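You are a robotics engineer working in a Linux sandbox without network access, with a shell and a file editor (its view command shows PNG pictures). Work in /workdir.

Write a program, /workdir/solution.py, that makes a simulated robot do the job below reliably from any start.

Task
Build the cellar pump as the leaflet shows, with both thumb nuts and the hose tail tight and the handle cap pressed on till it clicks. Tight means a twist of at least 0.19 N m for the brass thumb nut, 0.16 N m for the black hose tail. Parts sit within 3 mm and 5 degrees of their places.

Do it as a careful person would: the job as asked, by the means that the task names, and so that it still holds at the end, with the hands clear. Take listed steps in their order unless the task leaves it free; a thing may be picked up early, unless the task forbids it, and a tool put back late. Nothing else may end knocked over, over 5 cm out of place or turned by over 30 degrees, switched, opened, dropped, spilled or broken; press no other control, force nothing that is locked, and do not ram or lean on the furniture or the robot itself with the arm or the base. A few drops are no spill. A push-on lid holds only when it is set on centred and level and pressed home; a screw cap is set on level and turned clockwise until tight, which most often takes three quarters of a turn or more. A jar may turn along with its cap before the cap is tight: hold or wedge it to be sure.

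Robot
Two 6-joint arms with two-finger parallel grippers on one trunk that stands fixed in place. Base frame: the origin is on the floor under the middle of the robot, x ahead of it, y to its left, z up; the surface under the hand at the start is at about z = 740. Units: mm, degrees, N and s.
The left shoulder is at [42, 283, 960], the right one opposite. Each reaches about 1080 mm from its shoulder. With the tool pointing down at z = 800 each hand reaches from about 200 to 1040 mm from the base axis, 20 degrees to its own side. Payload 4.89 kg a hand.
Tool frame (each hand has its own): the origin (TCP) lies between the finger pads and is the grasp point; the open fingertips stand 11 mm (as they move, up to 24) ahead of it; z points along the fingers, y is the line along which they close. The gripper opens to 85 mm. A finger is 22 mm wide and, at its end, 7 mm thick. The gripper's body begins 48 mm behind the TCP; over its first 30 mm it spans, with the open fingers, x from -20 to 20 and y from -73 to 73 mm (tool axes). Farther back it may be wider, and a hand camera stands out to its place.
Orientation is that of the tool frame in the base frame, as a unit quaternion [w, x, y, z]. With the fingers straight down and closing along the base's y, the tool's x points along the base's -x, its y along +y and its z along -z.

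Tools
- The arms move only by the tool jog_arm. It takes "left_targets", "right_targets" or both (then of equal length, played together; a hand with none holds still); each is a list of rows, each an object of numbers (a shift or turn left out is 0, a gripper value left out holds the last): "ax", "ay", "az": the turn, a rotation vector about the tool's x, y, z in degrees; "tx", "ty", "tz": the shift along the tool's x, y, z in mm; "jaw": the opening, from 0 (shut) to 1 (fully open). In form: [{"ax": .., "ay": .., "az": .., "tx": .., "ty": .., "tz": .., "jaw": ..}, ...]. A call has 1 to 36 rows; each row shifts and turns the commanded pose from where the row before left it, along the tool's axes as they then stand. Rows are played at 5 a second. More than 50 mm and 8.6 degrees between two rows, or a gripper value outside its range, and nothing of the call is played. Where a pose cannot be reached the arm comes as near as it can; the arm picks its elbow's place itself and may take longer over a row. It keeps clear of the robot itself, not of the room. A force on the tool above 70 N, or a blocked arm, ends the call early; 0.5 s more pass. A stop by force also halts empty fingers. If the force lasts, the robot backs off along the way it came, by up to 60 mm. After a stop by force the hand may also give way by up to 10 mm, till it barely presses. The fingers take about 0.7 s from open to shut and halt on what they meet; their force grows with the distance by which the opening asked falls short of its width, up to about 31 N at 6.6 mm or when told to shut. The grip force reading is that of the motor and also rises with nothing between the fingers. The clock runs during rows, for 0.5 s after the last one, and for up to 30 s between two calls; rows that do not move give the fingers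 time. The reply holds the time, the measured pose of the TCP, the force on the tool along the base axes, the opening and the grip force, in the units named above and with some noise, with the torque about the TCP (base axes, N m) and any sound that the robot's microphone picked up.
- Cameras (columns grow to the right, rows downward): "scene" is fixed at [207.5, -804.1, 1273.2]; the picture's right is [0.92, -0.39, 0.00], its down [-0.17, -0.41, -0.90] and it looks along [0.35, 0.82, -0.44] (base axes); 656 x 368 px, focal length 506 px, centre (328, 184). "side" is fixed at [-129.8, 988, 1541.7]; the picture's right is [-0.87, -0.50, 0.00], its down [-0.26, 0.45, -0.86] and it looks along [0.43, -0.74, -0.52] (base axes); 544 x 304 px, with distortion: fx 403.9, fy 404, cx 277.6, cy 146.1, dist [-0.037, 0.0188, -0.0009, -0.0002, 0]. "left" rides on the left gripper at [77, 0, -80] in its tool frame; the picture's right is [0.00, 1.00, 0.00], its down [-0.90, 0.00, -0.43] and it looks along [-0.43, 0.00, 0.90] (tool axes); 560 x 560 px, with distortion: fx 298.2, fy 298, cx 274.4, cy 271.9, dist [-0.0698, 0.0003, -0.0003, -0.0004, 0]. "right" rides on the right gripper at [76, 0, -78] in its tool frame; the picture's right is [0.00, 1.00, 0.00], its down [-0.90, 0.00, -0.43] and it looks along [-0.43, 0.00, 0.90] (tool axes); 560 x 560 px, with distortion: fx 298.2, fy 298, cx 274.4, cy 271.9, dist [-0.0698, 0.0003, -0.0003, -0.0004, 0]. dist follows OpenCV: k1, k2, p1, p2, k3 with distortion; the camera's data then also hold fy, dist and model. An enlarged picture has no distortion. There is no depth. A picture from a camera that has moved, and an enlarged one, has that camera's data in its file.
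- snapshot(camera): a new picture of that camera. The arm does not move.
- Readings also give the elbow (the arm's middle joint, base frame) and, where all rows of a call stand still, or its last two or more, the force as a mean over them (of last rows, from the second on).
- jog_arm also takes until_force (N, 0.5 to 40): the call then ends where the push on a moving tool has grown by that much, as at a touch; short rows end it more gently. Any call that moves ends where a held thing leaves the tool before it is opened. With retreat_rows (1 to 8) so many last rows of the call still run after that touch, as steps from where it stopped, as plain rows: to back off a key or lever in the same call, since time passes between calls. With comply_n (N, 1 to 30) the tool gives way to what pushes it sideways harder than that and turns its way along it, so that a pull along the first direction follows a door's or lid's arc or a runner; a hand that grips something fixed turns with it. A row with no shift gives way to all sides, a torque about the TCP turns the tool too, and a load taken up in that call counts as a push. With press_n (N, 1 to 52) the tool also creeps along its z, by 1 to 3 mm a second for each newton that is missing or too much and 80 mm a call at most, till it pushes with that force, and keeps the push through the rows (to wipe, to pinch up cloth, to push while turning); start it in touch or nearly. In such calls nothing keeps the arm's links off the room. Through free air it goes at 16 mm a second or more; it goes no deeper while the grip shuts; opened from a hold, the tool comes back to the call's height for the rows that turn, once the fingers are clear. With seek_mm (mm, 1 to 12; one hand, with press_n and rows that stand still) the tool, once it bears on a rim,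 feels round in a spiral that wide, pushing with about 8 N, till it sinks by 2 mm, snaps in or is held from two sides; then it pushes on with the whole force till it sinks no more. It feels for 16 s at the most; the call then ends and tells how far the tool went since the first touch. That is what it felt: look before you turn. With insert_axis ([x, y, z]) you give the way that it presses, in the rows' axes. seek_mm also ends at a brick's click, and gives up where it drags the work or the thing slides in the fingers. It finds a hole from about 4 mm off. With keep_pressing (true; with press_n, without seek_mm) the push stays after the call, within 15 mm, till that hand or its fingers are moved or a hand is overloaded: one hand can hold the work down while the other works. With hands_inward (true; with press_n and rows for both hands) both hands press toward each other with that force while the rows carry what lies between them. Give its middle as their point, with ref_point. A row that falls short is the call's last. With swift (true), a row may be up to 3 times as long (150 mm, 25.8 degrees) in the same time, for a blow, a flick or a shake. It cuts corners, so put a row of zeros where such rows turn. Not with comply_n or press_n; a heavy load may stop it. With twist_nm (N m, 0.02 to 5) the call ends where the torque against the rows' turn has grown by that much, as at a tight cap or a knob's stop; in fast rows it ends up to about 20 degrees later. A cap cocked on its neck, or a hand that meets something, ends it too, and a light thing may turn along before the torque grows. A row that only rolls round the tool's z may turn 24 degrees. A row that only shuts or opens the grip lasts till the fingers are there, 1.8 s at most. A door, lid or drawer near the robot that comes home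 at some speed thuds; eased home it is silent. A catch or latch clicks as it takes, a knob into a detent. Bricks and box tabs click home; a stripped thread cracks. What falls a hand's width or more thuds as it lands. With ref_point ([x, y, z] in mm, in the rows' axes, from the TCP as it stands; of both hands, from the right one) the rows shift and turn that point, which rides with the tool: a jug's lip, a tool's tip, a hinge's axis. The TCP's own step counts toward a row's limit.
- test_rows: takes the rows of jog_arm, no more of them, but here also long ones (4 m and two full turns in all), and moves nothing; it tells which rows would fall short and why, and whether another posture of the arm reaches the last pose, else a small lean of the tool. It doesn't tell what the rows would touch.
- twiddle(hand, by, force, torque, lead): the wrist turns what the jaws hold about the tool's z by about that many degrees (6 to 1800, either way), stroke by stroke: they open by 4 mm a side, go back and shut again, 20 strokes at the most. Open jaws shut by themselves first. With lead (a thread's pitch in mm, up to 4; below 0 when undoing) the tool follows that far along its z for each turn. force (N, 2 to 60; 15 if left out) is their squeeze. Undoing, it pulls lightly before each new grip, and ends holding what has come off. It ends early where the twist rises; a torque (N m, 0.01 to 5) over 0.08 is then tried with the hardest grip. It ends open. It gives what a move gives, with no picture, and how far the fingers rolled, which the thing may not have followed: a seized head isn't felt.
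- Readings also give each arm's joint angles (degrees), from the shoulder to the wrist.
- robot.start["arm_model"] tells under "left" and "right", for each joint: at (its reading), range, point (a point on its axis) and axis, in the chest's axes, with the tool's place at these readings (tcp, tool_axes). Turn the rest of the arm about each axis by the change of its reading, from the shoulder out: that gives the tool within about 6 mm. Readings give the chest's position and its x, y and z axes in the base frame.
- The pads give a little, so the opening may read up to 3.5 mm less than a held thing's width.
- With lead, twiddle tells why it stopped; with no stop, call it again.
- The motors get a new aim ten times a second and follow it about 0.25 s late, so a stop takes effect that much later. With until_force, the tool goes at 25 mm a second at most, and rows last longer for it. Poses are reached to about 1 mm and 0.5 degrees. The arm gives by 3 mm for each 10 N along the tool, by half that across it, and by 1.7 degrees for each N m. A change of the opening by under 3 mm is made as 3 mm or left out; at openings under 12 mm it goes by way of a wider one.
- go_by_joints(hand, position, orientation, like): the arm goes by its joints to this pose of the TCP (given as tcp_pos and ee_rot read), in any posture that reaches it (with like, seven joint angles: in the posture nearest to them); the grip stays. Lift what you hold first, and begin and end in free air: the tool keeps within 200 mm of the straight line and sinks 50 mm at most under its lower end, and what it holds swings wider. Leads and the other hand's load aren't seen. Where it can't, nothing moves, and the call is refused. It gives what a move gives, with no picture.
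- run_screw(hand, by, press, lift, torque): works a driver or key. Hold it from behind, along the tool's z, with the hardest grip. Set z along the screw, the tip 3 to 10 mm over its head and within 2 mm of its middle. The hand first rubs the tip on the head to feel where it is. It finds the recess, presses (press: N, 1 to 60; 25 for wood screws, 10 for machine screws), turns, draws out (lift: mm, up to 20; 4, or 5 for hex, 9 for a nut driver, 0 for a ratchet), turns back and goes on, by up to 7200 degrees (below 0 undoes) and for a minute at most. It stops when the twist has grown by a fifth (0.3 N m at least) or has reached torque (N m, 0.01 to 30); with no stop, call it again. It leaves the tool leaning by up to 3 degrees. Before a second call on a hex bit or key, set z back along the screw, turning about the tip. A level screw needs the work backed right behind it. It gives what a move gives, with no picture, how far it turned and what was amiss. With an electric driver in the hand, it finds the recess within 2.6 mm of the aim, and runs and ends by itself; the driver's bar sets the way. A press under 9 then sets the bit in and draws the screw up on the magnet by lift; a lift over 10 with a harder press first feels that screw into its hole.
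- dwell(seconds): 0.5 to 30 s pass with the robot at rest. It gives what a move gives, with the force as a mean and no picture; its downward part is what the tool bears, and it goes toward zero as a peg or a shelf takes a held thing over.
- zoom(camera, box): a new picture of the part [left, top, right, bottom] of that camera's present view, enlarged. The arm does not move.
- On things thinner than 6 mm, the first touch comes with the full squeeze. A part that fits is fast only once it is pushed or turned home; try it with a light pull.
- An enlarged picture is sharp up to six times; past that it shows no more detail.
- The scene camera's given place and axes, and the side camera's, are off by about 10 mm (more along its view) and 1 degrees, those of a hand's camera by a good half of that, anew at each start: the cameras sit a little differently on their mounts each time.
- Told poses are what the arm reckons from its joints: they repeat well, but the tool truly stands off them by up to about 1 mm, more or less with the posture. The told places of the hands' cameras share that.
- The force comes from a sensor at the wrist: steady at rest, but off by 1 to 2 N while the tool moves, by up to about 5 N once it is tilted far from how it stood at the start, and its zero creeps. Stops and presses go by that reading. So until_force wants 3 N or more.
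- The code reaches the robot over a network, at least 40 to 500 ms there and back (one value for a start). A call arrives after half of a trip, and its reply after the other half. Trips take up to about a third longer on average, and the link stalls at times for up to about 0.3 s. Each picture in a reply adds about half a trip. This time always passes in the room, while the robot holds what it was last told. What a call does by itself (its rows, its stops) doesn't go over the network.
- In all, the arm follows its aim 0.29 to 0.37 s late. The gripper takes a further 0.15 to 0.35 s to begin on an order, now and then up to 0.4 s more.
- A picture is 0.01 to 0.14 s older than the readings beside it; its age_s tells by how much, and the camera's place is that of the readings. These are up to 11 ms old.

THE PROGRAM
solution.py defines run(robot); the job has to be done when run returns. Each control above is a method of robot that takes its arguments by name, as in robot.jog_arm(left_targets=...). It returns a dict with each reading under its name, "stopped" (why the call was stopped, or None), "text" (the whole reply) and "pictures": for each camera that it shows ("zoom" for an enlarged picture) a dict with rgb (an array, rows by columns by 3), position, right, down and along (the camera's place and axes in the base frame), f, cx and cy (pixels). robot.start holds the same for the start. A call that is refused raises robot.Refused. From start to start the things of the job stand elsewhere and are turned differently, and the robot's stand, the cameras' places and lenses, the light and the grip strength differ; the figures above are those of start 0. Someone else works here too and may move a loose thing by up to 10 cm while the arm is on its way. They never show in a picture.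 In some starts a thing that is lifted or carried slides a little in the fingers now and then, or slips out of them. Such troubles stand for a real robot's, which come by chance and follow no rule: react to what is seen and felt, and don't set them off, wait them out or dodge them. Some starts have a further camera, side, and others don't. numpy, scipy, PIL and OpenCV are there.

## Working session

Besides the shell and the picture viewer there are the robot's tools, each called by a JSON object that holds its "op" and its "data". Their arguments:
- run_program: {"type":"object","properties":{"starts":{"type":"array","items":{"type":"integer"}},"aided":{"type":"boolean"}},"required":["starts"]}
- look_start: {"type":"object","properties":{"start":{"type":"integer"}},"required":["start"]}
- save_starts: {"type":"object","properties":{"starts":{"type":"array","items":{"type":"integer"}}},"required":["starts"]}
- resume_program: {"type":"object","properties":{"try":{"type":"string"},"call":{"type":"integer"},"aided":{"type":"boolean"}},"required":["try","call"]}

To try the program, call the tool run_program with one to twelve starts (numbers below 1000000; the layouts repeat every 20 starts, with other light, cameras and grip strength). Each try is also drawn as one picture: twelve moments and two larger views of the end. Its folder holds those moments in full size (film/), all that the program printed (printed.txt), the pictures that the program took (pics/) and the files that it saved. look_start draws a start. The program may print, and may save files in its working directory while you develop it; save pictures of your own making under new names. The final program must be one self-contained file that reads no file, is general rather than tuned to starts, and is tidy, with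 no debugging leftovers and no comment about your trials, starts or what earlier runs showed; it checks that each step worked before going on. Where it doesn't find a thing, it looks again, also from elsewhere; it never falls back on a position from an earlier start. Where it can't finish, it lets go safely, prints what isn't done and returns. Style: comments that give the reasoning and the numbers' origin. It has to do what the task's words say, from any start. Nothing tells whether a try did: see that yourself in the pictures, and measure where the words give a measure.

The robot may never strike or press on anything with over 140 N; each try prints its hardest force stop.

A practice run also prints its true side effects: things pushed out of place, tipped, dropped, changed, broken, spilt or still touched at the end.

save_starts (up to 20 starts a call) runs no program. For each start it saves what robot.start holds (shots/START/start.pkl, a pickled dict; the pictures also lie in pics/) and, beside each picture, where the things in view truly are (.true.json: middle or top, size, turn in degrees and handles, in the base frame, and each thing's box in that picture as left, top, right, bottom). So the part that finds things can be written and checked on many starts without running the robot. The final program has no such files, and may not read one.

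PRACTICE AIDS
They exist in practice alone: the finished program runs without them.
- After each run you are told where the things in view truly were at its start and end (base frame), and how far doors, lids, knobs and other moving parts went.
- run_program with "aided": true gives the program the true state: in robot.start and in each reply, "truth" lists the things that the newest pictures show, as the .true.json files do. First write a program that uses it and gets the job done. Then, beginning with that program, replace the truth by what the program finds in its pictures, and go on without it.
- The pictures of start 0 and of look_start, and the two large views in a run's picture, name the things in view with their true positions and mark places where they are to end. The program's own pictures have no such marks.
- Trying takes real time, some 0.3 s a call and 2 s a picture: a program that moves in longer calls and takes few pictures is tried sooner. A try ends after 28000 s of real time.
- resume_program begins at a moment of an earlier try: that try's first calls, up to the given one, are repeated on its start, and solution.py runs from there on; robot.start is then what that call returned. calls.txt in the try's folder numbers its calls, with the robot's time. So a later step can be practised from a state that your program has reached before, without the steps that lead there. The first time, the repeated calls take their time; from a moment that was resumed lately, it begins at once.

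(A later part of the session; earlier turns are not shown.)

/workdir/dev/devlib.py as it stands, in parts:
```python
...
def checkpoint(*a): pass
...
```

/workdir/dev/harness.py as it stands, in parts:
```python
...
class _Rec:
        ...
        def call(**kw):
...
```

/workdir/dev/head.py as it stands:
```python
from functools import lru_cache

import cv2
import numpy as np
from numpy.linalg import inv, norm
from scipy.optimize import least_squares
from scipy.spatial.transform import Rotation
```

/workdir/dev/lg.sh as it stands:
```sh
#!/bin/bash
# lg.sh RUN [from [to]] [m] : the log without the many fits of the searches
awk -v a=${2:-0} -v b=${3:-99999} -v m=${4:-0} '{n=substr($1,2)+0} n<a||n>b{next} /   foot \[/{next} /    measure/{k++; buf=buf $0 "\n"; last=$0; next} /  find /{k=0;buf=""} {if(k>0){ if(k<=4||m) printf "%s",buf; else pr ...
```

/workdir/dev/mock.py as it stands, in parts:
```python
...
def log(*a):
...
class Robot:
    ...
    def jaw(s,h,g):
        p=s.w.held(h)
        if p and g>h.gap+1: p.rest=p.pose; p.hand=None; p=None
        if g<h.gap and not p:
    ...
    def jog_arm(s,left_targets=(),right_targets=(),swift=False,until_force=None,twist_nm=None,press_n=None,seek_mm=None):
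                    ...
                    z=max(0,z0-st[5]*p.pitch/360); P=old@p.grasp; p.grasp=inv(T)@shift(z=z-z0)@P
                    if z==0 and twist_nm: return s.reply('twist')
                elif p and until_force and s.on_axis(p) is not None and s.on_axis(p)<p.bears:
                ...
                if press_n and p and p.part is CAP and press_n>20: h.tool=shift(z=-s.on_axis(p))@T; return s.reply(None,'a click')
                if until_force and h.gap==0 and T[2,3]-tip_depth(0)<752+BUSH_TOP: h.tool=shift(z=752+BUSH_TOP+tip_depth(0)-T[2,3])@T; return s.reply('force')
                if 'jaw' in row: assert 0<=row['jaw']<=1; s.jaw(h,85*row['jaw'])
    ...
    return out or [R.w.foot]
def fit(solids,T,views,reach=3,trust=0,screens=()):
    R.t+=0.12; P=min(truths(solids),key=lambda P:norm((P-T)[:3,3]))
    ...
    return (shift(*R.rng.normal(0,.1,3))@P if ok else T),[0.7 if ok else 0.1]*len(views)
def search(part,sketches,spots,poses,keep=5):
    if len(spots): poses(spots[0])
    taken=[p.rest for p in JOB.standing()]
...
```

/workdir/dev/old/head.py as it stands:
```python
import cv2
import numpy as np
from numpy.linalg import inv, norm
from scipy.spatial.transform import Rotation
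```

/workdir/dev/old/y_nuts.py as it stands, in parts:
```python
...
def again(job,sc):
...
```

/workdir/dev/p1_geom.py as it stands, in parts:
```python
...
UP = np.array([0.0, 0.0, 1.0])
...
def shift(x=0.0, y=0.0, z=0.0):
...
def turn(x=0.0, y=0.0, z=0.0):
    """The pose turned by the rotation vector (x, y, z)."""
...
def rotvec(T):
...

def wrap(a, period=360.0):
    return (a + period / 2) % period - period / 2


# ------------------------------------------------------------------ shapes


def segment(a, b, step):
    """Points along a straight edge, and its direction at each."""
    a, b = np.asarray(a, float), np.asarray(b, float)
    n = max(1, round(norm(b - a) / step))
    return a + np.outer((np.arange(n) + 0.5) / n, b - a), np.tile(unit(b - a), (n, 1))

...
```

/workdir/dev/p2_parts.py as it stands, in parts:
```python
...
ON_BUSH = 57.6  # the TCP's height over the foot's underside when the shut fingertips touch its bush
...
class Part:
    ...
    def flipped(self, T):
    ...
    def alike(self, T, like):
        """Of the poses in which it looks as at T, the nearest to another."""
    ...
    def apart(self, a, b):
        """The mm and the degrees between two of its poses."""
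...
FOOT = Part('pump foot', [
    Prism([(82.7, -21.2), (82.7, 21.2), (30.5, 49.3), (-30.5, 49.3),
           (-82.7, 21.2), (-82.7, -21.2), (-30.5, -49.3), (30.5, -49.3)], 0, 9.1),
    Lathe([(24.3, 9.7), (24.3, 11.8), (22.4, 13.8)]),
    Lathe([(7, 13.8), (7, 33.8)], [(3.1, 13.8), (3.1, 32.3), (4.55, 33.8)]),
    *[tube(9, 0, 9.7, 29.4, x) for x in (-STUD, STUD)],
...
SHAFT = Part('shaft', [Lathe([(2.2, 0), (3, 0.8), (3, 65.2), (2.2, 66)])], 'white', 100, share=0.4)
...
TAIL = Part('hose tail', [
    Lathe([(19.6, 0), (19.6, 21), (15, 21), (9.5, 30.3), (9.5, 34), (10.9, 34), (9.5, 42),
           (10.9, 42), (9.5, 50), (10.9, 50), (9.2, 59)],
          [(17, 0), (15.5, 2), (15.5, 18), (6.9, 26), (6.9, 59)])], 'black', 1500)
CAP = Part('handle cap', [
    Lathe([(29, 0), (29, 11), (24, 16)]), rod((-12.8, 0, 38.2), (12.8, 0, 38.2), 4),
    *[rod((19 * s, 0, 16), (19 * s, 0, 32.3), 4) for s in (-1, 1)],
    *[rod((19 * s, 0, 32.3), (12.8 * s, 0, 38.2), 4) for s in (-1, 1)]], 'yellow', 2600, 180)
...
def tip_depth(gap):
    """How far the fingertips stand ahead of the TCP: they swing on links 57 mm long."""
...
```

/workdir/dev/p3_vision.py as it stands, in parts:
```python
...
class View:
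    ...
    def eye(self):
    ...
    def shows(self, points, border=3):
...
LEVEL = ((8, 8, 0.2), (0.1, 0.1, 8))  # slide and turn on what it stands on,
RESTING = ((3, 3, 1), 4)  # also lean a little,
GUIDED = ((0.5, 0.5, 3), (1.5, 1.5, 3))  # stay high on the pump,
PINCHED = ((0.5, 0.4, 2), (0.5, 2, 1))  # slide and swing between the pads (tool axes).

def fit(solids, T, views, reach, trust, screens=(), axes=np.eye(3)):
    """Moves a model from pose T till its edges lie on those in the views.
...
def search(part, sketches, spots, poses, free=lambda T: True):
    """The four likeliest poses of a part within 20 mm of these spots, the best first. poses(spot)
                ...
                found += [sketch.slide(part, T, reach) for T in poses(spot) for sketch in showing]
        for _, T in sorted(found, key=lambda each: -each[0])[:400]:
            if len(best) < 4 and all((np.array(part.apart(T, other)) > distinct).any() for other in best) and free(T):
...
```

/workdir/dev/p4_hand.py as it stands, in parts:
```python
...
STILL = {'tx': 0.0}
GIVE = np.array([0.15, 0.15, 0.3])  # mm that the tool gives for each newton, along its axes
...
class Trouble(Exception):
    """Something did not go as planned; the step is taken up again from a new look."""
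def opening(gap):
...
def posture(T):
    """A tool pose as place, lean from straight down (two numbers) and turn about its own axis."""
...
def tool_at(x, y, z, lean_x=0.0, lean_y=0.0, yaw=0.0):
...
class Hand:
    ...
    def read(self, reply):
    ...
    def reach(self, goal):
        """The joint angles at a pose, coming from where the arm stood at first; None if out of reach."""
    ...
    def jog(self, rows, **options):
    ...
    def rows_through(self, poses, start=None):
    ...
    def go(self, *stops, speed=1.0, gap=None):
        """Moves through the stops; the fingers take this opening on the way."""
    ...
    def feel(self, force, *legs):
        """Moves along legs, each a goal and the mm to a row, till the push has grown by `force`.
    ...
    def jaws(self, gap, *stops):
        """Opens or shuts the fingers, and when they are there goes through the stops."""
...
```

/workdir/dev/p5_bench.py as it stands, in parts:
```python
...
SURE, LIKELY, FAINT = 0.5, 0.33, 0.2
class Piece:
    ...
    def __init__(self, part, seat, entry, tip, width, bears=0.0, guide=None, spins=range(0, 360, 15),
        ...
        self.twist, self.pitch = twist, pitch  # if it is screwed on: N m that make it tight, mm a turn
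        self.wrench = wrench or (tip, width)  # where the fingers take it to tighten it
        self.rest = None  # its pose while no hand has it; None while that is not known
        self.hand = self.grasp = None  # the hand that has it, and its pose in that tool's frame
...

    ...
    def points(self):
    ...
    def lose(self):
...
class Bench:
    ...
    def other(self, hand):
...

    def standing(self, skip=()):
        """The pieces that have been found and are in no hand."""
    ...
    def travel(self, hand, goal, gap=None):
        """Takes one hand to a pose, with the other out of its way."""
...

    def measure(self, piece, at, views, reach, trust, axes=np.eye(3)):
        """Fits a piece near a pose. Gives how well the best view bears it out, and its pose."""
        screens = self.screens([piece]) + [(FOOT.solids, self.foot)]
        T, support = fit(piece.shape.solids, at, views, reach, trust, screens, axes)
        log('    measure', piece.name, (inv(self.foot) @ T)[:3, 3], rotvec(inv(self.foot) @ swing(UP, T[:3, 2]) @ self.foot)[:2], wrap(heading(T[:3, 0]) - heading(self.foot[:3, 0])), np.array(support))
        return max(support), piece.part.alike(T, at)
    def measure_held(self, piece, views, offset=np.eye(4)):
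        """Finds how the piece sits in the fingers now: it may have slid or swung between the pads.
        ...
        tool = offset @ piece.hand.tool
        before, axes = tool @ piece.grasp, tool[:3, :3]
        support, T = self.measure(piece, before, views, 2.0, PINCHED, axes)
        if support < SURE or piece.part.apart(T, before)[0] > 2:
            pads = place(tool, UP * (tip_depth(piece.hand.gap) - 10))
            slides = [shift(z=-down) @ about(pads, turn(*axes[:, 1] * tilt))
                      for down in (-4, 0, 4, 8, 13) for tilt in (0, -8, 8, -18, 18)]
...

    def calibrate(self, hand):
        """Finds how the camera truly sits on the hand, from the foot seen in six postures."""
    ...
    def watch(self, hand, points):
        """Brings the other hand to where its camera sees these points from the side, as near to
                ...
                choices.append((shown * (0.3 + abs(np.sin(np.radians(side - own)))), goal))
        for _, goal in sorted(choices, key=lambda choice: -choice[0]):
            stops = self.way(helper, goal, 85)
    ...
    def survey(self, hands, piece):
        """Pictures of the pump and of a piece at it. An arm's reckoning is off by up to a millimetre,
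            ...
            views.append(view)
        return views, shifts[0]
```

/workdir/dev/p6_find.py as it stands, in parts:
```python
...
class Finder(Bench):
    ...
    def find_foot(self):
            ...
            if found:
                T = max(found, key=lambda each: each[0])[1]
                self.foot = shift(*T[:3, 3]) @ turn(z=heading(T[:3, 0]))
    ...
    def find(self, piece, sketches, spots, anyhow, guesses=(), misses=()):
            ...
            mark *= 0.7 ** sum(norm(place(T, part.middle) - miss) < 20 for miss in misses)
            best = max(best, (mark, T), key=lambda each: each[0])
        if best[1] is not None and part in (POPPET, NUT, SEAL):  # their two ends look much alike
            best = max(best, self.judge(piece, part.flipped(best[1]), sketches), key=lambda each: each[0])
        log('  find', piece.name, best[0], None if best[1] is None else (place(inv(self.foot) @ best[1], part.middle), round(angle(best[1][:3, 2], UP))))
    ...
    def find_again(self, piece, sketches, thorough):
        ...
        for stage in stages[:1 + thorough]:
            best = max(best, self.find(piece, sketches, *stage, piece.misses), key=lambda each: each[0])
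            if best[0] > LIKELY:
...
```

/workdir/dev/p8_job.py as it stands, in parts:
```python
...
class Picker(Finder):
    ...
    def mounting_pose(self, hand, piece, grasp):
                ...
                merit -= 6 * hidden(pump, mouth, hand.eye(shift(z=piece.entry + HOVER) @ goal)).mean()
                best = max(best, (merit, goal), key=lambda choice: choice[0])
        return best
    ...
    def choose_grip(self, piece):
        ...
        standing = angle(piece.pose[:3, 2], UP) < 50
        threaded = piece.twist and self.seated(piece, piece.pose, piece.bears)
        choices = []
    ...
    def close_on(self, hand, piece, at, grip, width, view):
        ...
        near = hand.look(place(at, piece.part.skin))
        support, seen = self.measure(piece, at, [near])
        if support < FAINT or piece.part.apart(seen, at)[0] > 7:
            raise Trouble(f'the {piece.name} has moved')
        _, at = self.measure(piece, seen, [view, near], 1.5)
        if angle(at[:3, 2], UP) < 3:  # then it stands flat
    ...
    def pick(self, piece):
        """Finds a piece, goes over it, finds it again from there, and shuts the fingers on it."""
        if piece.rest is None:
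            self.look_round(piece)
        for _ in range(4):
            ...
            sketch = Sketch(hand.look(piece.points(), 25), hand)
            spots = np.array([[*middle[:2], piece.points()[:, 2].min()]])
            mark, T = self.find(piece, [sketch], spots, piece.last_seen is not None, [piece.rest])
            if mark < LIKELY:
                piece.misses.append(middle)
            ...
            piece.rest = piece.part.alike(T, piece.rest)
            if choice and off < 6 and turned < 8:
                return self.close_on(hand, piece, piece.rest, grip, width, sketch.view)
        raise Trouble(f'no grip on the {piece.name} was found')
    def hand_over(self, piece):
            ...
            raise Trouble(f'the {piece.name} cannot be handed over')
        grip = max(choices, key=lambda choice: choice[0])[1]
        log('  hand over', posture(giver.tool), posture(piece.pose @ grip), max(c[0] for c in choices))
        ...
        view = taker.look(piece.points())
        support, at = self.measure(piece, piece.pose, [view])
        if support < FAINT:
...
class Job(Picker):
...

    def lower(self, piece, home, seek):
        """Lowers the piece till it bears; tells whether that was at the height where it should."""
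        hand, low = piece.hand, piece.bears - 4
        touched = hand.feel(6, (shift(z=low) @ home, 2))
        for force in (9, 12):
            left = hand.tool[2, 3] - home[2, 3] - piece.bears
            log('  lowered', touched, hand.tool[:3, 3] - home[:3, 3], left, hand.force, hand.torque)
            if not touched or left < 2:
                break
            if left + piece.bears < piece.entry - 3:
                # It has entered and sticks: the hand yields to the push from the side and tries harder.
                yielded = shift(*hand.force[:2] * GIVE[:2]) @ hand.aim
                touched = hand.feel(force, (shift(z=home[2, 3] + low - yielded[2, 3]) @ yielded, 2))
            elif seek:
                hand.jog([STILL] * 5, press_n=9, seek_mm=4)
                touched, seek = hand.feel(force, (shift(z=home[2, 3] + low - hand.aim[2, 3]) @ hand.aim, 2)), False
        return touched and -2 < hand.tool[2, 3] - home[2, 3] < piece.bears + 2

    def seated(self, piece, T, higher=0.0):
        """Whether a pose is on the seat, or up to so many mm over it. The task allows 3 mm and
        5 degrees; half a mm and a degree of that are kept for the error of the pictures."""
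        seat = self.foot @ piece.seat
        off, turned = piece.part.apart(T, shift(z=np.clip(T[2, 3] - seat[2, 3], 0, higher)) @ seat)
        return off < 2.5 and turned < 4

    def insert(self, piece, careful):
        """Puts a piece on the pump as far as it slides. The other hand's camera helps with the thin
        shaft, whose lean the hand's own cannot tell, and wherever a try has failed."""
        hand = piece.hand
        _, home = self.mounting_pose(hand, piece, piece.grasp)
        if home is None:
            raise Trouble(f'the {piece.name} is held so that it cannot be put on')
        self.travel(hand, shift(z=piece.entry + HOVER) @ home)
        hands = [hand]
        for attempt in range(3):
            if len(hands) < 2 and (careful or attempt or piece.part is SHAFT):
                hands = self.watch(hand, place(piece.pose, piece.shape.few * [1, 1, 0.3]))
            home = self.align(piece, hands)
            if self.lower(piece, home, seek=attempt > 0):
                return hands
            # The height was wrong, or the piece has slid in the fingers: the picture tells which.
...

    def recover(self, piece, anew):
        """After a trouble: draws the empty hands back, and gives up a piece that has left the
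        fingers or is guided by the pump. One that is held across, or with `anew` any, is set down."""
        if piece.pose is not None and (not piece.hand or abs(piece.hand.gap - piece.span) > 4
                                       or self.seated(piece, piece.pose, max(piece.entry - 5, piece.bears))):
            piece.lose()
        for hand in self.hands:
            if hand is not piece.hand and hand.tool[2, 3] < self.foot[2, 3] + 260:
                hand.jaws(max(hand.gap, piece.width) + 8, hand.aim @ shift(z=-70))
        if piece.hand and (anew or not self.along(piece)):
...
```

```bash
cd /workdir; for s in 0 10 19; do echo == $s; dev/lg.sh 016_start$s 28 2>/dev/null | grep -v "^#[0-9]* [0-9]*s  *find" | head -90; done
```

```text
== 0
#29 53s calibrate left [559.88 12.16 756.62] [ 0.81 0.01 -90.29] 0.65
#31 56s calibrate left [563.19 6.12 758.55] [ -0.11 -0.44 -90.49] 0.72
#33 60s calibrate left [556.36 6.29 758.59] [ 0.29 0.48 -90.5 ] 0.76
#35 64s calibrate left [559.86 8.91 758.48] [ 0.41 -0.17 -90.5 ] 0.74
#35 64s correction [-2.62 -1.18 6.96 0.44 -0.05 -0.38] foot [559.84 5.39 751.83] [ -0. 0.06 -90.17] cost 15.65
#38 74s touch [560. 5.2 809.6] [ 0.3 -0.4 2. ]
#38 74s correction [-2.61 -1.37 7.33 0.44 -0.05 -0.38] foot [559.86 5.37 751.39] [ -0. 0.06 -90.17] cost 15.95
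#44 80s grip left [470.5 187.75 776.43 0.12 1.16 -0.18] merit 15.29 of 72
#47 116s grip left [467.45 187.3 777.64 -0.39 -8.22 -0.19] merit 11.41 of 72
#49 119s grip left [471.01 187.08 776.62 -0.05 -0.06 -0.19] merit 13.29 of 72
#51 122s PRINT With the strainer ring: the strainer ring is not where it was.
#66 158s PRINT With the strainer ring: no grip on the strainer ring was found.
#81 196s PRINT With the strainer ring: no grip on the strainer ring was found.
#82 200s PRINT Stopped, as the strainer ring failed 3 times. Not done: strainer ring, casing, shaft, impeller, sealing ring, motor, thumb nut, thumb nut, valve poppet, hose tail, handle cap
#83 202s PRINT sim 202 cpu 90 calls 83
== 10
#29 55s calibrate left [611.28 2.26 747.63] [ 0.69 0.59 -89.81] 0.65
#31 59s calibrate left [609.16 3.75 746.35] [ 0.5 -0.28 -89.82] 0.7
#33 63s calibrate left [610.96 6.73 746.52] [ -0.19 0.59 -89.83] 0.74
#35 66s calibrate left [610.94 4.09 746.22] [ 0.57 0.39 -89.82] 0.73
#35 66s correction [ 3.43 1.47 -5.42 0.09 -0.52 -0.13] foot [609.72 5.4 751.9 ] [ 0.1 0.06 -89.94] cost 12.83
#38 78s touch [609.9 5. 809.1] [-0.3 0. 0.6]
#38 78s correction [ 3.48 1.04 -4.56 0.09 -0.52 -0.13] foot [609.76 5.37 750.9 ] [ 0.1 0.06 -89.94] cost 14.57
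#44 84s grip left [629.68 310.25 772.18 0.27 -1.17 7.48] merit 12.42 of 12
#49 129s measure casing [-304.75 20.26 -0.69] [0.02 0.02] 145.39 [0.66]
#49 129s measure casing [-304.78 20.15 -0.58] [-0.01 -0.03] 145.34 [0.76 0.65]
#50 132s closed 72.0 [-0.6 -0.1 0.9]
#52 138s survey left [-0.18 -0.06 -0.41] [-0.27 0.25 0.18] 0.43
#52 138s measure casing [ 0.2 -0.13 92.33] [ 0.52 -0.23] -0.01 [0.62]
#52 138s off [ 0.13 0.2 -62.33] 0.56 grasp [ 1.15 0.29 23.39] [-0.01 -0. -1. ]
#57 151s lowered True [-0.44 0.22 -0.28] -0.28 [ 0.3 -0.6 0.4] [ 0.07 -0.05 -0.03]
#59 154s survey left [ 0.3 -0.67 -0.94] [-0.26 -0.22 0.14] 0.51
#59 154s measure casing [-0.11 1.13 30.87] [4.09 0.35] -0.15 [0.72]
#61 158s survey left [ 0.24 -0.62 -1.02] [-0.27 -0.15 0.11] 0.51
#62 158s survey right [ 0.27 -0.49 0.51] [ 0.38 -0.15 0.1 ] 0.4
#62 158s measure casing [-0.02 0.9 30.53] [3.71 0.33] -0.17 [0.7 0.64]
#62 158s TRUTH {'name': 'yellow pump casing', 'centre': [586.0, 5.0, 803.0], 'yaw': -90.0, 'tilt': 4, 'foot_top_z': [777.0, 829.0]}
#62 158s #### checkpoint 0 cpu 49.87 real 247
#62 158s grip right [ 568.85 -346.87 775.87 -0.84 0.07 85.12] merit 7.79 of 78
#65 167s grip right [ 566.93 -363.07 768.6 -1.21 0.11 84.79] merit 2.82 of 14
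#69 178s measure valve poppet [356.3 -42.14 -2.64] [ 7.5 86.52] -4.58 [0.47]
#69 178s measure valve poppet [356. -42.1 -1.72] [ 7.76 89.27] -0.96 [0.39 0.47]
#71 182s closed 20.4 [ 0.1 0.2 -0.4]
#73 189s measure valve poppet [ -6.22 -119.48 175.12] [ 0.22 -44.9 ] -179.94 [0.62]
#73 189s PRINT With the valve poppet: the valve poppet cannot be handed over.
#84 216s grip right [ 549.54 -290.69 782.69 0.22 0. -89.94] merit 20.06 of 70
#88 227s measure valve poppet [294.68 -60.47 9.61] [ -0.01 -89.22] 48.76 [0.43]
#88 227s measure valve poppet [294.42 -60.36 8.37] [ -0.06 -89.04] 42.01 [0.44 0.26]
#90 231s closed 12.0 [0.3 0.3 0.3]
#92 235s measure valve poppet [ -16.93 -120.6 186.4 ] [ 1.09 -44.65] 1.38 [0.61]
#92 235s hand over [488.7 5.5 951.3 45.15 0.08 -90. ] [488.39 51.78 967.27 -44.65 -1.14 1.46] 16.97
#95 241s measure valve poppet [ -15.27 -120.66 186.48] [ 0.97 -45.34] 1.42 [0.75]
#97 244s measure valve poppet [ -14.88 -120.54 185.98] [ 0.5 -45.61] 1.43 [0.69]
#97 244s measure valve poppet [ -14.86 -120.45 186.02] [ 0.7 -45.51] 1.43 [0.7 0.67]
#98 247s closed 9.7 [-0.4 0.6 0.2]
#104 258s survey left [-0.01 0.47 -0.73] [ 0.23 -0.09 0.2 ] 0.61
#104 258s measure valve poppet [ -0.08 -63.5 82.53] [-1.83 0.7 ] -0.72 [0.48] (+37)
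#104 258s off [ -6.3 -0.09 -20.53] 1.96 grasp [-4.5 0.11 49.6 ] [-0.04 -0.01 -1. ]
#106 263s survey left [-0.14 0.36 -0.73] [ 0.22 -0.08 0.24] 0.6
#106 263s measure valve poppet [ -4.53 -87.18 76.38] [-7.77 7.14] -2.07 [0.15] (+36)
#106 263s off [ 0.32 -0.28 -26.05] 0.09 grasp [-4.3 -0.06 49.37] [-0.04 -0.01 -1. ]
#111 274s EXP lowered 6 True [-0.16 -0.15 1.24] [ 0.4 -0.2 1.5] [-0.03 -0.08 0.01]
#112 276s EXP lowered 9 False [ 1.34 -0.55 -10.76] [2.7 0.3 1.6] [-0.06 -0.17 0.01]
#113 276s survey left [ 0.18 -1.51 -0.52] [0.49 0.14 0.64] 0.31
#113 276s measure valve poppet [ 0.79 -67.64 50.71] [ 0.34 -0.63] -0.51 [0.53]
#113 276s TRUTH {'name': 'green valve poppet', 'centre': [535.0, 5.0, 824.0], 'yaw': 168.0, 'tilt': 10, 'foot_top_z': [807.0, 840.0]}
#113 276s EXP at [ 0.79 -67.64 50.71]
#115 280s survey left [-0.04 0.22 -0.64] [ 0.2 -0.06 0.25] 0.56
#115 280s measure valve poppet [ 3.1 -67.94 88.01] [ 4.22 -8.86] -0.92 [0.2]
#117 284s survey left [-0.02 0.18 -0.66] [ 0.18 -0.06 0.25] 0.56
#118 284s survey right [-0.02 -0.66 0.74] [ 0.18 -0.14 0.17] 0.54
#118 284s measure valve poppet [ 2.46 -70.49 89.51] [ 0.91 -7.55] -0.52 [0.17 0.04]
#118 284s TRUTH {'name': 'green valve poppet', 'centre': [540.0, 5.0, 824.0], 'yaw': 169.0, 'tilt': 4, 'foot_top_z': [809.0, 840.0]}
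#118 284s PRINT With the valve poppet: the valve poppet is not on its seat.
#128 304s grip left [538.27 5.41 852.43 -0.01 -3.76 3.19] merit 10.57 of 144
#130 308s grip right [520.31 -0.61 888.27 25.16 46.92 158.95] merit 10.21 of 108
#133 317s PRINT With the valve poppet: the valve poppet is not where it was.
#134 321s PRINT Stopped, as the valve poppet failed 3 times. Not done: strainer ring, shaft, impeller, sealing ring, motor, thumb nut, thumb nut, valve poppet, hose tail, handle cap
#135 325s PRINT sim 325 cpu 75 calls 135
== 19
#29 48s calibrate left [701.68 11.46 754.54] [ 0.18 0.71 -90.81] 0.67
#31 51s calibrate left [711.2 14.46 756.31] [ 0.56 0.48 -90.5 ] 0.7
#33 55s calibrate left [704.73 -1.14 755.99] [ -0.84 -0.01 -90.51] 0.76
#35 58s calibrate left [702.13 9.23 756.18] [ -0.4 0.77 -90.51] 0.72
#35 58s correction [-1.88 3.07 6.3 -0.61 -0.07 -0.58] foot [710.2 5.88 751.78] [ -0.03 0.05 -90.03] cost 13.28
#38 68s touch [709.9 5.6 809.7] [-0.1 -0.9 1.5]
#38 68s correction [-1.87 2.94 6.55 -0.61 -0.07 -0.58] foot [710.2 5.87 751.49] [ -0.03 0.05 -90.03] cost 13.39
#44 73s grip left [744.73 348.35 772.14 -13.48 0.04 3.71] merit 15.58 of 12
#49 116s measure casing [-336.96 34.84 2.08] [ -0.06 -13.68] -38.96 [0.64]
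#49 116s measure casing [-337.03 34.51 2.28] [ 0.03 -13.75] -39.02 [0.63 0.54]
#50 119s closed 72.0 [ 0.1 0. -0.8]
#51 120s ~ jog_arm stopped in row 5 (left hand): the held thing left the tool; the commanded pose is now the measured one
#51 120s PRINT With the casing: an arm was stopped: stopped in row 5 (left hand): the held thing left the tool; the commanded pose is now the measured one.
#57 126s grip left [749.45 342.12 773.81 0.22 -0.11 6.57] merit 10.86 of 12
#62 150s measure casing [-336.36 38.99 -0.97] [-0.07 0.01] -35.38 [0.66]
#62 150s measure casing [-336.28 38.91 -0.93] [-0.1 0.13] -35.35 [0.75 0.65]
#63 153s closed 72.0 [-0.4 -0.7 0.3]
#65 157s survey left [ 0.26 -0.33 -0.28] [ 0.06 -0.26 -0.06] 0.49
#65 157s measure casing [-1.31 1.07 91.78] [2.59 2.45] 1.79 [0.63]
#65 157s off [ -1.07 -1.31 -61.78] 3.97 grasp [-0.59 0.33 25.22] [ 0.06 -0. -1. ]
#67 159s survey left [ 0.38 -0.28 -0.01] [ 0.02 -0.32 -0.09] 0.47
#67 159s measure casing [ 0.35 0.24 91.54] [0.03 0.22] -0.02 [0.62]
#67 159s off [ -0.24 0.35 -61.54] 0.22 grasp [-0.64 -0.01 24.89] [ 0.06 -0. -1. ]
#69 167s lowered True [-0.29 -0.6 -0.86] -0.86 [0.3 0.3 0.9] [ 0.06 -0.11 0.05]
#71 170s survey left [ 0.54 -0.46 -0.32] [-0.24 -0.33 -0.1 ] 0.64
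#71 170s measure casing [-0.13 1.05 29.87] [4.06 0.33] 0.07 [0.78]
#73 174s survey left [ 0.58 -0.45 -0.31] [-0.24 -0.3 -0.09] 0.63
#74 174s survey right [ 0.81 -1.3 -0.4 ] [ 0.25 -0.22 0.17] 0.48
#74 174s measure casing [ 0.02 0.82 30.3 ] [3.63 0.19] 0.06 [0.71 0.69]
#74 174s TRUTH {'name': 'yellow pump casing', 'centre': [686.0, 5.0, 803.0], 'yaw': -90.0, 'tilt': 4, 'foot_top_z': [777.0, 829.0]}
#74 174s #### checkpoint 0 cpu 63.47 real 286
#77 182s grip right [ 545.07 -195.22 781.36 -0.18 -0.27 0.11] merit 16.86 of 72
#81 191s measure valve poppet [ 201.2 -164.6 -13.08] [ 0.14 -0.05] 0.12 [0.65]
#81 191s measure valve poppet [ 201.03 -164.82 -12.8 ] [0.17 0.17] 0.14 [0.52 0.61]
#82 193s closed 9.9 [-0.8 0.1 0.7]
#84 198s survey right [ 1. -0.43 -0.99] [ 0.26 -0.15 0.07] 0.63
#84 198s measure valve poppet [ 2.95 -81.55 74.4 ] [-12.98 -2.76] 0.0 [0.18] (+36)
#84 198s off [ -3.66 -1.2 -26.75] 0.88 grasp [-1.04 -0.07 41.85] [ 0.01 -0. -1. ]
#86 201s survey right [ 1.11 -0.7 -0.93] [ 0.26 -0.13 0.08] 0.63
#86 201s measure valve poppet [ 5.7 -84.31 72.91] [ -9.99 -12.48] 1.98 [0.15] (+36)
#86 201s off [ -0.56 0.31 -25.53] 0.37 grasp [-1.05 -0.16 42.22] [ 0.02 -0. -1. ]
#88 208s EXP lowered 6 True [ 0.66 0.24 -3.97] [0.5 0.9 2.7] [-0.08 -0.19 0.01]
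#89 210s EXP lowered 9 True [-0.04 0.04 -4.57] [-0.5 0. 1.9] [-0.05 -0.08 0.03]
#90 210s survey right [ 0.96 -0.39 -1.15] [ 0.39 -0.08 0.15] 0.59
#90 210s measure valve poppet [ 4.4 -76.9 46.78] [-1.96 -7.72] -0.02 [0.17] (+36)
#90 210s TRUTH {'name': 'green valve poppet', 'centre': [639.0, 5.0, 825.0], 'yaw': 64.0, 'tilt': 3, 'foot_top_z': [809.0, 840.0]}
#90 210s EXP at [ 0.11 -69.84 57.42]
#92 214s survey right [ 0.93 -0.49 -0.98] [ 0.28 -0.13 0.11] 0.59
#92 214s measure valve poppet [ 1.79 -68.79 92.06] [ 0.41 -6.59] -0.42 [0.22]
#94 218s survey right [ 0.83 -0.57 -0.96] [ 0.27 -0.14 0.13] 0.59
#95 218s survey left [ 0.91 -0.77 -0.52] [-0.03 -0.15 -0.07] 0.54
#95 218s measure valve poppet [ 1.58 -68.74 93.6 ] [ 3.69 -6.56] -0.61 [0.22 0.12]
#95 218s TRUTH {'name': 'green valve poppet', 'centre': [640.0, 5.0, 824.0], 'yaw': 65.0, 'tilt': 4, 'foot_top_z': [809.0, 840.0]}
#95 218s PRINT With the valve poppet: the valve poppet is not on its seat.
#110 242s grip right [637.2 4.55 851.73 -0.21 -3.52 -6.86] merit 12.1 of 144
#112 246s grip right [616.59 2.06 887.35 32.72 38.05 147.77] merit 10.63 of 108
#114 252s PRINT With the valve poppet: the valve poppet is not where it was.
#123 268s grip right [637.68 5.69 852.58 -0.12 -3.78 -4.2 ] merit 10.56 of 144
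#126 275s grip right [617.17 0.56 885.86 34.43 37.21 145.46] merit 10.66 of 108
#128 281s PRINT With the valve poppet: the valve poppet is not where it was.
#129 284s PRINT Stopped, as the valve poppet failed 3 times. Not done: strainer ring, shaft, impeller, sealing ring, motor, thumb nut, thumb nut, valve poppet, hose tail, handle cap
#130 288s PRINT sim 288 cpu 92 calls 130
```

```bash
cd /workdir/dev; mkdir -p old/v4; cp p*.py y_test.py mock.py old/v4/
python3 - <<'EOF'
import re
def sub(f,a,b,n=1):
    s=open(f).read(); assert s.count(a)>=1,(f,a); assert n!=1 or s.count(a)==1,(f,a,s.count(a)); open(f,'w').write(s.replace(a,b))
# ---- p3: presets
sub('p3_vision.py',"""RESTING = ((3, 3, 1), 4)  # also lean a little,
""","""RESTING = ((3, 3, 1), 4)  # also lean a little,
FREE = (2, 3)  # be a little off in any way,
""")
# ---- p5
sub('p5_bench.py',"""    def measure(self, piece, at, views, reach, trust, axes=np.eye(3)):
        \"\"\"Fits a piece near a pose. Gives how well the best view bears it out, and its pose.\"\"\"
        screens = self.screens([piece]) + [(FOOT.solids, self.foot)]
        T, support = fit(piece.shape.solids, at, views, reach, trust, screens, axes)
""","""    def measure(self, piece, at, views, reach, trust):
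        \"\"\"Fits a piece near a pose. Gives how well the best view bears it out, and its pose.\"\"\"
        screens = self.screens([piece]) + [(FOOT.solids, self.foot)]
        shape, axes = (piece.shape, piece.hand.tool[:3, :3]) if trust is PINCHED else (piece.part, np.eye(3))
        T, support = fit(shape.solids, at, views, reach, trust, screens, axes)
""")
sub('p5_bench.py',"before, axes = tool @ piece.grasp, tool[:3, :3]","before = tool @ piece.grasp")
sub('p5_bench.py',"PINCHED, axes)","PINCHED)",0)
sub('p5_bench.py',"turn(*axes[:, 1] * tilt))","turn(*tool[:3, 1] * tilt))")
sub('p5_bench.py',"""            better, other = max((self.measure(piece, slide @ before, views, 2.5, PINCHED) for slide in slides),
                                key=lambda each: each[0])
""","""            better, other = best_of(self.measure(piece, slide @ before, views, 2.5, PINCHED) for slide in slides)
""")
sub('p5_bench.py',"""        self.wrench = wrench or (tip, width)  # where the fingers take it to tighten it
""","""        self.wrench = wrench or (tip, width)  # where the fingers take it to turn it
        self.play = bears + 5 if twist else 0.0  # how far above its seat it may be let go
""")
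sub('p5_bench.py',"""    def calibrate(self, hand):""","""    def seated(self, piece, T, higher=0.0):
        \"\"\"Whether a pose is on the seat, or up to so many mm over it. The task allows 3 mm and
        5 degrees; half a mm and a degree of that are kept for the error of the pictures.\"\"\"
        seat = self.foot @ piece.seat
        off, turned = piece.part.apart(T, shift(z=np.clip(T[2, 3] - seat[2, 3], 0, higher)) @ seat)
        return off < 2.5 and turned < 4

    def sits(self, piece, views, least):
        \"\"\"The pose of a piece if the views show it on its seat, or on its thread, and bear that
        out well enough; else None. It is also sought higher up, where it may have stuck.\"\"\"
        seat = piece.part.alike(self.foot @ piece.seat, piece.pose)
        support, T = best_of(self.measure(piece, shift(z=higher) @ seat, views, 2.0, GUIDED)
                             for higher in np.arange(0, max(8, piece.play + 1), 3.5))
        log('  sits', piece.name, support, (inv(seat) @ T)[:3, 3], rotvec(inv(seat) @ T))
        return T if support > least and self.seated(piece, T, piece.play) else None

    def calibrate(self, hand):""")
sub('p1_geom.py',"""def wrap(a, period=360.0):
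    return (a + period / 2) % period - period / 2
""","""def wrap(a, period=360.0):
    return (a + period / 2) % period - period / 2


def best_first(choices):
    \"\"\"Sorts tuples that begin with their merit.\"\"\"
    return sorted(choices, key=lambda choice: -choice[0])


def best_of(choices):
    return best_first(choices)[0]
""")
sub('p5_bench.py',"for _, goal in sorted(choices, key=lambda choice: -choice[0]):","for _, goal in best_first(choices):")
sub('p3_vision.py',"in sorted(found, key=lambda each: -each[0])[:400]:","in best_first(found)[:400]:")
sub('p6_find.py',"T = max(found, key=lambda each: each[0])[1]","_, T = best_of(found)")
sub('p6_find.py',"best = max(best, (mark, T), key=lambda each: each[0])","best = best_of([best, (mark, T)])")
sub('p6_find.py',"best = max(best, self.judge(piece, part.flipped(best[1]), sketches), key=lambda each: each[0])","best = best_of([best, self.judge(piece, part.flipped(best[1]), sketches)])")
sub('p6_find.py',"best = max(best, self.find(piece, sketches, *stage, piece.misses), key=lambda each: each[0])","best = best_of([best, self.find(piece, sketches, *stage, piece.misses)])")
# ---- p8
f='p8_job.py'
sub(f,"best = max(best, (merit, goal), key=lambda choice: choice[0])","best = best_of([best, (merit, goal)])")
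sub(f,"in sorted(choices, key=lambda choice: -choice[0]):","in best_first(choices):")
sub(f,"grip = max(choices, key=lambda choice: choice[0])[1]","_, grip = best_of(choices)")
sub(f,"threaded = piece.twist and self.seated(piece, piece.pose, piece.bears)","threaded = piece.twist and self.seated(piece, piece.pose, piece.play)")
sub(f,"support, seen = self.measure(piece, at, [near])","support, seen = self.measure(piece, at, [near], 3.0, FREE)")
sub(f,"_, at = self.measure(piece, seen, [view, near], 1.5)","_, at = self.measure(piece, seen, [view, near], 1.5, FREE)")
sub(f,"support, at = self.measure(piece, piece.pose, [view])","support, at = self.measure(piece, piece.pose, [view], 3.0, FREE)")
sub(f,"""        \"\"\"Finds a piece, goes over it, finds it again from there, and shuts the fingers on it.\"\"\"
""","""        \"\"\"Finds a piece, goes over it, finds it again from there, and shuts the fingers on it.
        One that turns out to be on its seat already is left there.\"\"\"
""")
sub(f,"""            spots = np.array([[*middle[:2], piece.points()[:, 2].min()]])
            mark, T = self.find(piece, [sketch], spots, piece.last_seen is not None, [piece.rest])
""","""            mark, T = self.find(piece, [sketch], [middle], piece.last_seen is not None, [piece.rest])
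""")
sub(f,"""            if choice and off < 6 and turned < 8:
""","""            if norm((T - self.foot @ piece.seat)[:2, 3]) < 8 and (piece.part is not CAP or self.clicked()):
                if self.check(piece, [hand], LIKELY):
                    return None
            if choice and off < 6 and turned < 8:
""")
s=open(f).read()
a=s.index("    def lower(self, piece, home, seek):"); b=s.index("    def recover(self, piece, anew):")
s=s[:a]+'''    def lower(self, piece, home, seek):
        """Lowers the piece till it bears; tells whether that was at the height where it should."""
        hand, low, high = piece.hand, piece.bears - 4, max(piece.bears + 2, piece.play)
        touched = hand.feel(6, (shift(z=low) @ home, 2))
        for force in (9, 12):
            left = hand.tool[2, 3] - home[2, 3]
            log('  lowered', touched, hand.tool[:3, 3] - home[:3, 3], hand.force, hand.torque)
            if not touched or left < high:
                break
            if left < piece.entry - 3:
                # It has entered and sticks: the hand yields to the push from the side and tries harder.
                yielded = shift(*hand.force[:2] * GIVE[:2]) @ hand.aim
                touched = hand.feel(force, (shift(z=home[2, 3] + low - yielded[2, 3]) @ yielded, 2))
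            elif seek:
                hand.jog([STILL] * 5, press_n=9, seek_mm=4)
                touched, seek = hand.feel(force, (shift(z=home[2, 3] + low - hand.aim[2, 3]) @ hand.aim, 2)), False
        return touched and -2 < hand.tool[2, 3] - home[2, 3] < high

    def insert(self, piece, careful):
        """Puts a piece on the pump as far as it slides. The other hand's camera helps with the thin
        shaft, whose lean the hand's own cannot tell, and wherever a try has failed."""
        hand = piece.hand
        _, home = self.mounting_pose(hand, piece, piece.grasp)
        if home is None:
            raise Trouble(f'the {piece.name} is held so that it cannot be put on')
        self.travel(hand, shift(z=piece.entry + HOVER) @ home)
        hands = [hand]
        for attempt in range(3):
            if len(hands) < 2 and (careful or attempt or piece.part is SHAFT):
                hands = self.watch(hand, place(piece.pose, piece.shape.few * [1, 1, 0.3]))
            home = self.align(piece, hands)
            if self.lower(piece, home, seek=attempt > 0):
                return hands
            # The height was wrong, or the piece has slid in the fingers or out of them: the picture tells.
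            views, offset = self.survey(hands, piece)
            if self.sits(piece, views, SURE) is not None:
                return hands
            self.measure_held(piece, views, offset)
            held = offset @ piece.pose
            if self.seated(piece, held, piece.bears):
                return hands
            hand.go(shift(z=(self.foot @ piece.seat - held)[2, 3] + piece.entry + HOVER) @ hand.aim, speed=0.2)
        raise Trouble(f'the {piece.name} does not go on')

    def press(self, piece):
        """Presses the cap on, harder each time, till it clicks. The fingertips bear on its dome."""
        for force in (15, 28, 40, 52, None):
            if self.clicked():
                return
            if force:
                piece.hand.jog([STILL] * 6, press_n=force)
                log('  pressed', force, piece.hand.tool[:3, 3], piece.hand.force)
        raise Trouble(f'the {piece.name} does not click')

    def put_on(self, piece, careful):
        """Puts a piece that is in a hand on the pump, lets go of it and checks it."""
        hands = [piece.hand]
        if not self.seated(piece, piece.pose, max(piece.bears, piece.play)):
            if not self.along(piece):
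                self.hand_over(piece)
            for hand in self.hands:
                hand.clicked = False
            hands = self.insert(piece, careful)
        if piece.part is CAP:
            self.press(piece)
        hand, piece.rest, piece.hand = piece.hand, piece.pose, None
        hand.jaws(piece.width + 10, shift(z=piece.part.height - piece.tip + 25) @ hand.aim)
        if not self.check(piece, hands, LIKELY):
            raise Trouble(f'the {piece.name} is not on its seat')

    def follow_thread(self, screwing):
        """Looks where a piece is on its thread, and tells the screwing hand."""
        piece = screwing.piece
        views, offset = self.survey([screwing.hand], piece)
        T = self.sits(piece, views, LIKELY)
        if T is None:
            piece.lose()
            raise Trouble(f'the {piece.name} is not on its thread')
        piece.rest = T
        screwing.place((inv(offset) @ T)[:3, 3], (T - self.foot @ piece.seat)[2, 3])

    def screw_on(self, piece, tight):
        """Screws a piece down till the pictures show its thread nearly ended, and tightens it if asked."""
        nearest = sorted(self.hands, key=lambda hand: norm((hand.tool - piece.rest)[:3, 3]))
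        able = [each for each in (Screwing(hand, piece, self.broadside(piece)) for hand in nearest) if each.in_reach()]
        if not able:
            raise Trouble(f'no hand can turn the {piece.name}')
        screwing, vain = able[0], 0
        self.travel(screwing.hand, screwing.above(), screwing.width + 10)
        self.follow_thread(screwing)
        screwing.come_down()
        while screwing.strokes_left() > 0:
            strokes, before = min(12, screwing.strokes_left()), screwing.left
            screwing.spin(strokes)
            self.follow_thread(screwing)
            log('  run down', strokes, 'sunk', before - screwing.left, 'left', screwing.left)
            if before - screwing.left < 0.3 * strokes * screwing.lead:
                vain += 1
                if screwing.left < 1.5:  # it bears already
                    break
                if vain == 3:
                    raise Trouble(f'the thread does not take the {piece.name}')
        if tight:
            screwing.tighten()
        screwing.let_go()
        self.follow_thread(screwing)
        if tight and not self.seated(piece, piece.rest):
            raise Trouble(f'the {piece.name} has jammed above its seat')

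    def fit_piece(self, piece, careful):
        """Takes a piece and puts it on, unless it is there already, and screws it on if it has a thread."""
        if not piece.fitted and not piece.hand:
            self.pick(piece)
        if piece.hand:
            self.put_on(piece, careful)
        # The motor rocks on the soft seal, so no nut is tightened till both are down.
        last = all(other.fitted for other in self.pieces if other.part is piece.part)
        if piece.twist:
            self.screw_on(piece, last)
        piece.done = last

'''+s[b:]
open(f,'w').write(s)
sub(f,"""        if piece.pose is not None and (not piece.hand or abs(piece.hand.gap - piece.span) > 4
                                       or self.seated(piece, piece.pose, max(piece.entry - 5, piece.bears))):
            piece.lose()
""","""        if piece.pose is not None and not piece.fitted and (
                not piece.hand or abs(piece.hand.gap - piece.span) > 4
                or self.seated(piece, piece.pose, max(piece.entry - 5, piece.bears))):
            piece.lose()
""")
sub(f,"hand.jaws(max(hand.gap, piece.width) + 8,","hand.jaws(max(hand.gap, piece.wrench[1]) + 8,")
sub('p5_bench.py',"""        return views, shifts[0]""","""        return views, shifts[0]

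    def check(self, piece, hands, least):
        \"\"\"Whether a piece that no hand holds is seen on its seat; if in doubt, it looks from the side too.\"\"\"
        for _ in range(2):
            T = self.sits(piece, self.survey(hands, piece)[0], least)
            if T is not None:
                piece.rest, piece.fitted = T, True
                return True
            if len(hands) < 2:
                hands = self.watch(hands[0], place(piece.rest, piece.part.few))
        return False""")
sub('p5_bench.py',"""    def standing(self, skip=()):""","""    def clicked(self):
        return any(hand.clicked for hand in self.hands)

    def standing(self, skip=()):""")
EOF
cat > p7_screw.py <<'EOF'
# ------------------------------------------------------------------ screwing by hand


class Screwing:
    """A hand that turns a piece on its thread, stroke by stroke, as the motor beside it leaves
    the fingers only 40 degrees either way from broadside."""

    STROKE = 77.0  # three swift rows

    def __init__(self, hand, piece, broadside):
        self.hand, self.piece = hand, piece
        self.tip, self.width = piece.wrench
        self.lead = piece.pitch * self.STROKE / 360  # the mm that a stroke takes it down
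        self.first = broadside + self.STROKE / 2  # the tool's yaw where a stroke begins
        self.base = piece.rest[:3, 3].copy()  # the middle of its underside, as this arm reckons
        self.left = None  # the mm of thread that are left
        self.idle = []  # the twist sensor's readings while nothing resists

    def pose(self, share, higher=0.0):
        """The tool's pose at this share of a stroke; it sinks with the thread."""
        height = self.tip + tip_depth(self.width) + higher - share * self.lead
        return tool_at(*self.base + UP * height, yaw=self.first - share * self.STROKE)

    def above(self):
        return self.pose(0.5, self.piece.part.height - self.tip + 25)

    def in_reach(self):
        return all(self.hand.reach(T) is not None for T in (self.pose(0), self.pose(1), self.above()))

    def place(self, base, left):
        """Takes in what a picture shows. Once the fingers have felt the axis, they know it better."""
        self.base, self.left = np.r_[self.base[:2] if self.idle else base[:2], base[2]], left

    def strokes_left(self):
        """How many brisk strokes leave 0.3 mm of thread, the error of the pictures."""
        return int((self.left - 0.3) / self.lead)

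    def sink(self, share):
        sunk = np.clip(self.left + 0.5, 0, share * self.lead)
        self.base[2] -= sunk
        self.left -= sunk

    def centre(self):
        """Shifts the axis toward where the fingers feel no push from the side."""
        across = self.hand.tool[:3, 1]
        self.base += across * (self.hand.force @ across) * GIVE[1] * 0.6

    def come_down(self):
        if self.hand.feel(6, (self.pose(0.5, 20), 8), (self.pose(0.5), 4)) and self.hand.tool[2, 3] > self.pose(0.5, 2)[2, 3]:
            raise Trouble(f'the fingers met something on their way to the {self.piece.name}')
        self.idle.append(self.hand.torque[2])

    def new_grip(self, start):
        """The rows that open the fingers, swing them back and shut them. A row that does nothing
        but open or shut lasts till they are there, so they never drag the piece back."""
        share = wrap(self.first - posture(start)[5]) / self.STROKE
        back = [self.pose(each) for each in np.linspace(share, 0, 4 if share < 1.002 else 5)[1:]]
        return [opening(self.width + 6), *self.hand.rows_through(back, start), opening(0)]

    def play(self, rows):
        reply = self.hand.jog(rows + [STILL], swift=True)
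        if reply['stopped']:
            raise Trouble(f"the {self.piece.name} could not be turned: {reply['stopped']}")
        if abs(self.hand.gap - self.width) > 4:
            raise Trouble(f'the {self.piece.name} is not between the fingers')
        self.centre()

    def spin(self, strokes):
        """Brisk strokes, three to a call."""
        for first in range(0, strokes, 3):
            rows, at = [], self.hand.aim
            for _ in range(min(3, strokes - first)):
                turning = [self.pose(share) for share in (1 / 3, 2 / 3, 1)]
                rows += self.new_grip(at) + self.hand.rows_through(turning, self.pose(0))
                self.sink(1)
                at = turning[-1]
            self.play(rows)
            self.idle.append(self.hand.torque[2])
            log('  spun', self.hand.tool[:3, 3], self.hand.force, self.hand.torque[2], self.hand.gap)

    def stroke(self, twist):
        """One slow stroke from a new grip; tells whether the twist reached so many N m."""
        hand = self.hand
        self.play(self.new_grip(hand.aim) + [STILL])
        held = hand.torque[2] - np.median(self.idle)
        rows = hand.rows_through([self.pose(share) for share in np.arange(1, 13) / 12])
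        stopped = hand.jog(rows + [STILL], twist_nm=float(max(0.08, twist - held)))['stopped']
        self.sink(wrap(self.first - posture(hand.tool)[5]) / self.STROKE)
        log('  stroke', twist, 'held', held, 'done', wrap(self.first - posture(hand.tool)[5]), 'now', hand.torque[2] - np.median(self.idle), hand.force, hand.gap, bool(stopped))
        return bool(stopped) and 'torque' in stopped

    def tighten(self):
        """Turns on till the twist is that asked and twice the sensor's noise, and then tries for
        more. Where the fingers slip before that, it makes sure of the first once again."""
        def reached(margin, strokes):
            return any(self.stroke(self.piece.twist + margin) for _ in range(strokes))

        if not (reached(0.03, 16) and (reached(0.08, 2) or reached(0.03, 2))):
            raise Trouble(f'the {self.piece.name} does not get tight')

    def let_go(self):
        self.hand.jaws(self.width + 8, self.pose(0.5), self.above())
EOF
python3 - <<'EOF'
def sub(f,a,b,n=1):
    s=open(f).read(); assert s.count(a)>=1,(f,a); open(f,'w').write(s.replace(a,b))
f='/workdir/dev/mock.py'
sub(f,"T[2,3]-tip_depth(0)<752+BUSH_TOP: h.tool=shift(z=752+BUSH_TOP+tip_depth(0)-T[2,3])@T","T[2,3]<752+ON_BUSH: h.tool=shift(z=752+ON_BUSH-T[2,3])@T")
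sub(f,"def fit(solids,T,views,reach=3,trust=0,screens=()):","def fit(solids,T,views,reach,trust,screens=(),axes=None):")
sub(f,"def search(part,sketches,spots,poses,keep=5):\n","def search(part,sketches,spots,poses,free=None):\n    spots=np.array(spots)\n")
sub(f,"return s.reply('twist')","return s.reply('the torque grew')")
sub(f,"if p and g>h.gap+1: p.rest=p.pose; p.hand=None; p=None","if p and g>h.gap+1: p.rest=p.pose; p.hand=None; p=None")
EOF
cd /workdir; time python3 dev/mock.py 0,10 2>&1 | tail -20
```

```text
== layout 0
The pump is built.
   t 693 [34, 28, 28, 27, 26, 25, 119, 133, 29, 23, 126, 28] calls 176 cpu 12 {'grip': (0.3, 194), 'bones/10': (30.6, 152), 'gripF': (13.4, 97), 'load': (23.4, 571), 'hands': (10.4, 558)} [0.0, 0.0, 0.0, 0.0, 1.0, 0.0, 0.0, 0.0, 0.0, 0.0, 0.0]
== layout 10
With the valve poppet: the valve poppet cannot be handed over.
The pump is built.
   t 750 [36, 28, 28, 27, 27, 25, 121, 132, 23, 79, 129, 27] calls 191 cpu 15 {'grip': (0.9, 198), 'bones/10': (30.4, 155), 'gripF': (17.1, 487), 'load': (21.0, 582), 'hands': (8.4, 573)} [0.0, 0.0, 0.0, 0.0, 1.0, 0.0, 0.0, 0.0, 0.0, 0.0, 0.0]
real	0m27.728s
user	0m27.775s
sys	0m0.076s
```

```bash
cd /workdir/dev; cat > y_test.py <<'EOF'
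NAMES={'strainer ring':'slotted strainer ring','casing':'yellow pump casing','shaft':'white ceramic shaft','impeller':'red impeller','sealing ring':'blue sealing ring','motor':'pump motor','thumb nut':'brass thumb nut','valve poppet':'green valve poppet','hose tail':'black hose tail','handle cap':'yellow handle cap'}
def things(r):
    t=r.get('truth',[]); return t['things'] if isinstance(t,dict) else t
def show(robot,name):
    for t in things(robot.last):
        if t['name']==NAMES.get(name,name): log('   TRUTH',{k:v for k,v in t.items() if k not in('box','size')})
_Job=Job
class Job(_Job):
    def __init__(s,robot):
        _Job.__init__(s,robot)
        c=[t for t in things(robot.start) if t['name']=='pump foot'][0]['centre']
        s.kind={560:'cap',610:'tail',710:'strip',660:'nuts'}[round(c[0])]
        tail,cap=s.steps[10:]
        tail.seat[2,3],tail.bears,tail.play,tail.entry=48,4,25,43
        cap.seat[2,3],cap.bears,cap.play,cap.entry=130,4,15,16
        s.steps=[s.steps[i] for i in {'cap':(0,1,2,3,4,5,11),'tail':(0,1,9,10),'strip':(0,1,9,10),'nuts':(0,1,4,5,6,7,8)}[s.kind]]
        log(s.kind,c)
    def sits(s,piece,views,least):
        T=_Job.sits(s,piece,views,least); show(s.robot,piece.name); return T
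    def screw_on(s,piece,tight):
        if piece.part is not TAIL: return _Job.screw_on(s,piece,tight)
        hand=min(s.hands,key=lambda hand: norm((hand.tool - piece.rest)[:3, 3])); w=Screwing(hand,piece,s.broadside(piece))
        def look():
            s.follow_thread(w); log('  EXP z',w.left+48); return w.left
        s.travel(hand,w.above(),w.width+10); z=look(); checkpoint(s,'tail_on'); w.come_down()
        if s.kind=='tail':
            for i in range(40):
                if w.stroke(0.19): break
                if i%2: look()
            look(); w.tighten(); look()
        else:
            for i in range(16):
                w.spin(3); z0,z=z,look()
                if i>2 and z0-z<0.3: break
            for tw in (0.19,0.3,0.4,0.5,0.65,0.8,1.0): w.stroke(tw); look()
        w.let_go(); look()
    def press(s,piece):
        hand=piece.hand
        views,offset=s.survey([hand],piece); s.sits(piece,views,SURE)
        try: _Job.press(s,piece)
        except Trouble as e: log('EXP',e)
        views,offset=s.survey([hand],piece); s.sits(piece,views,SURE)
ATTEMPTS=3
EOF
cd /workdir; python3 dev/build.py
```

```text
1943 lines
```

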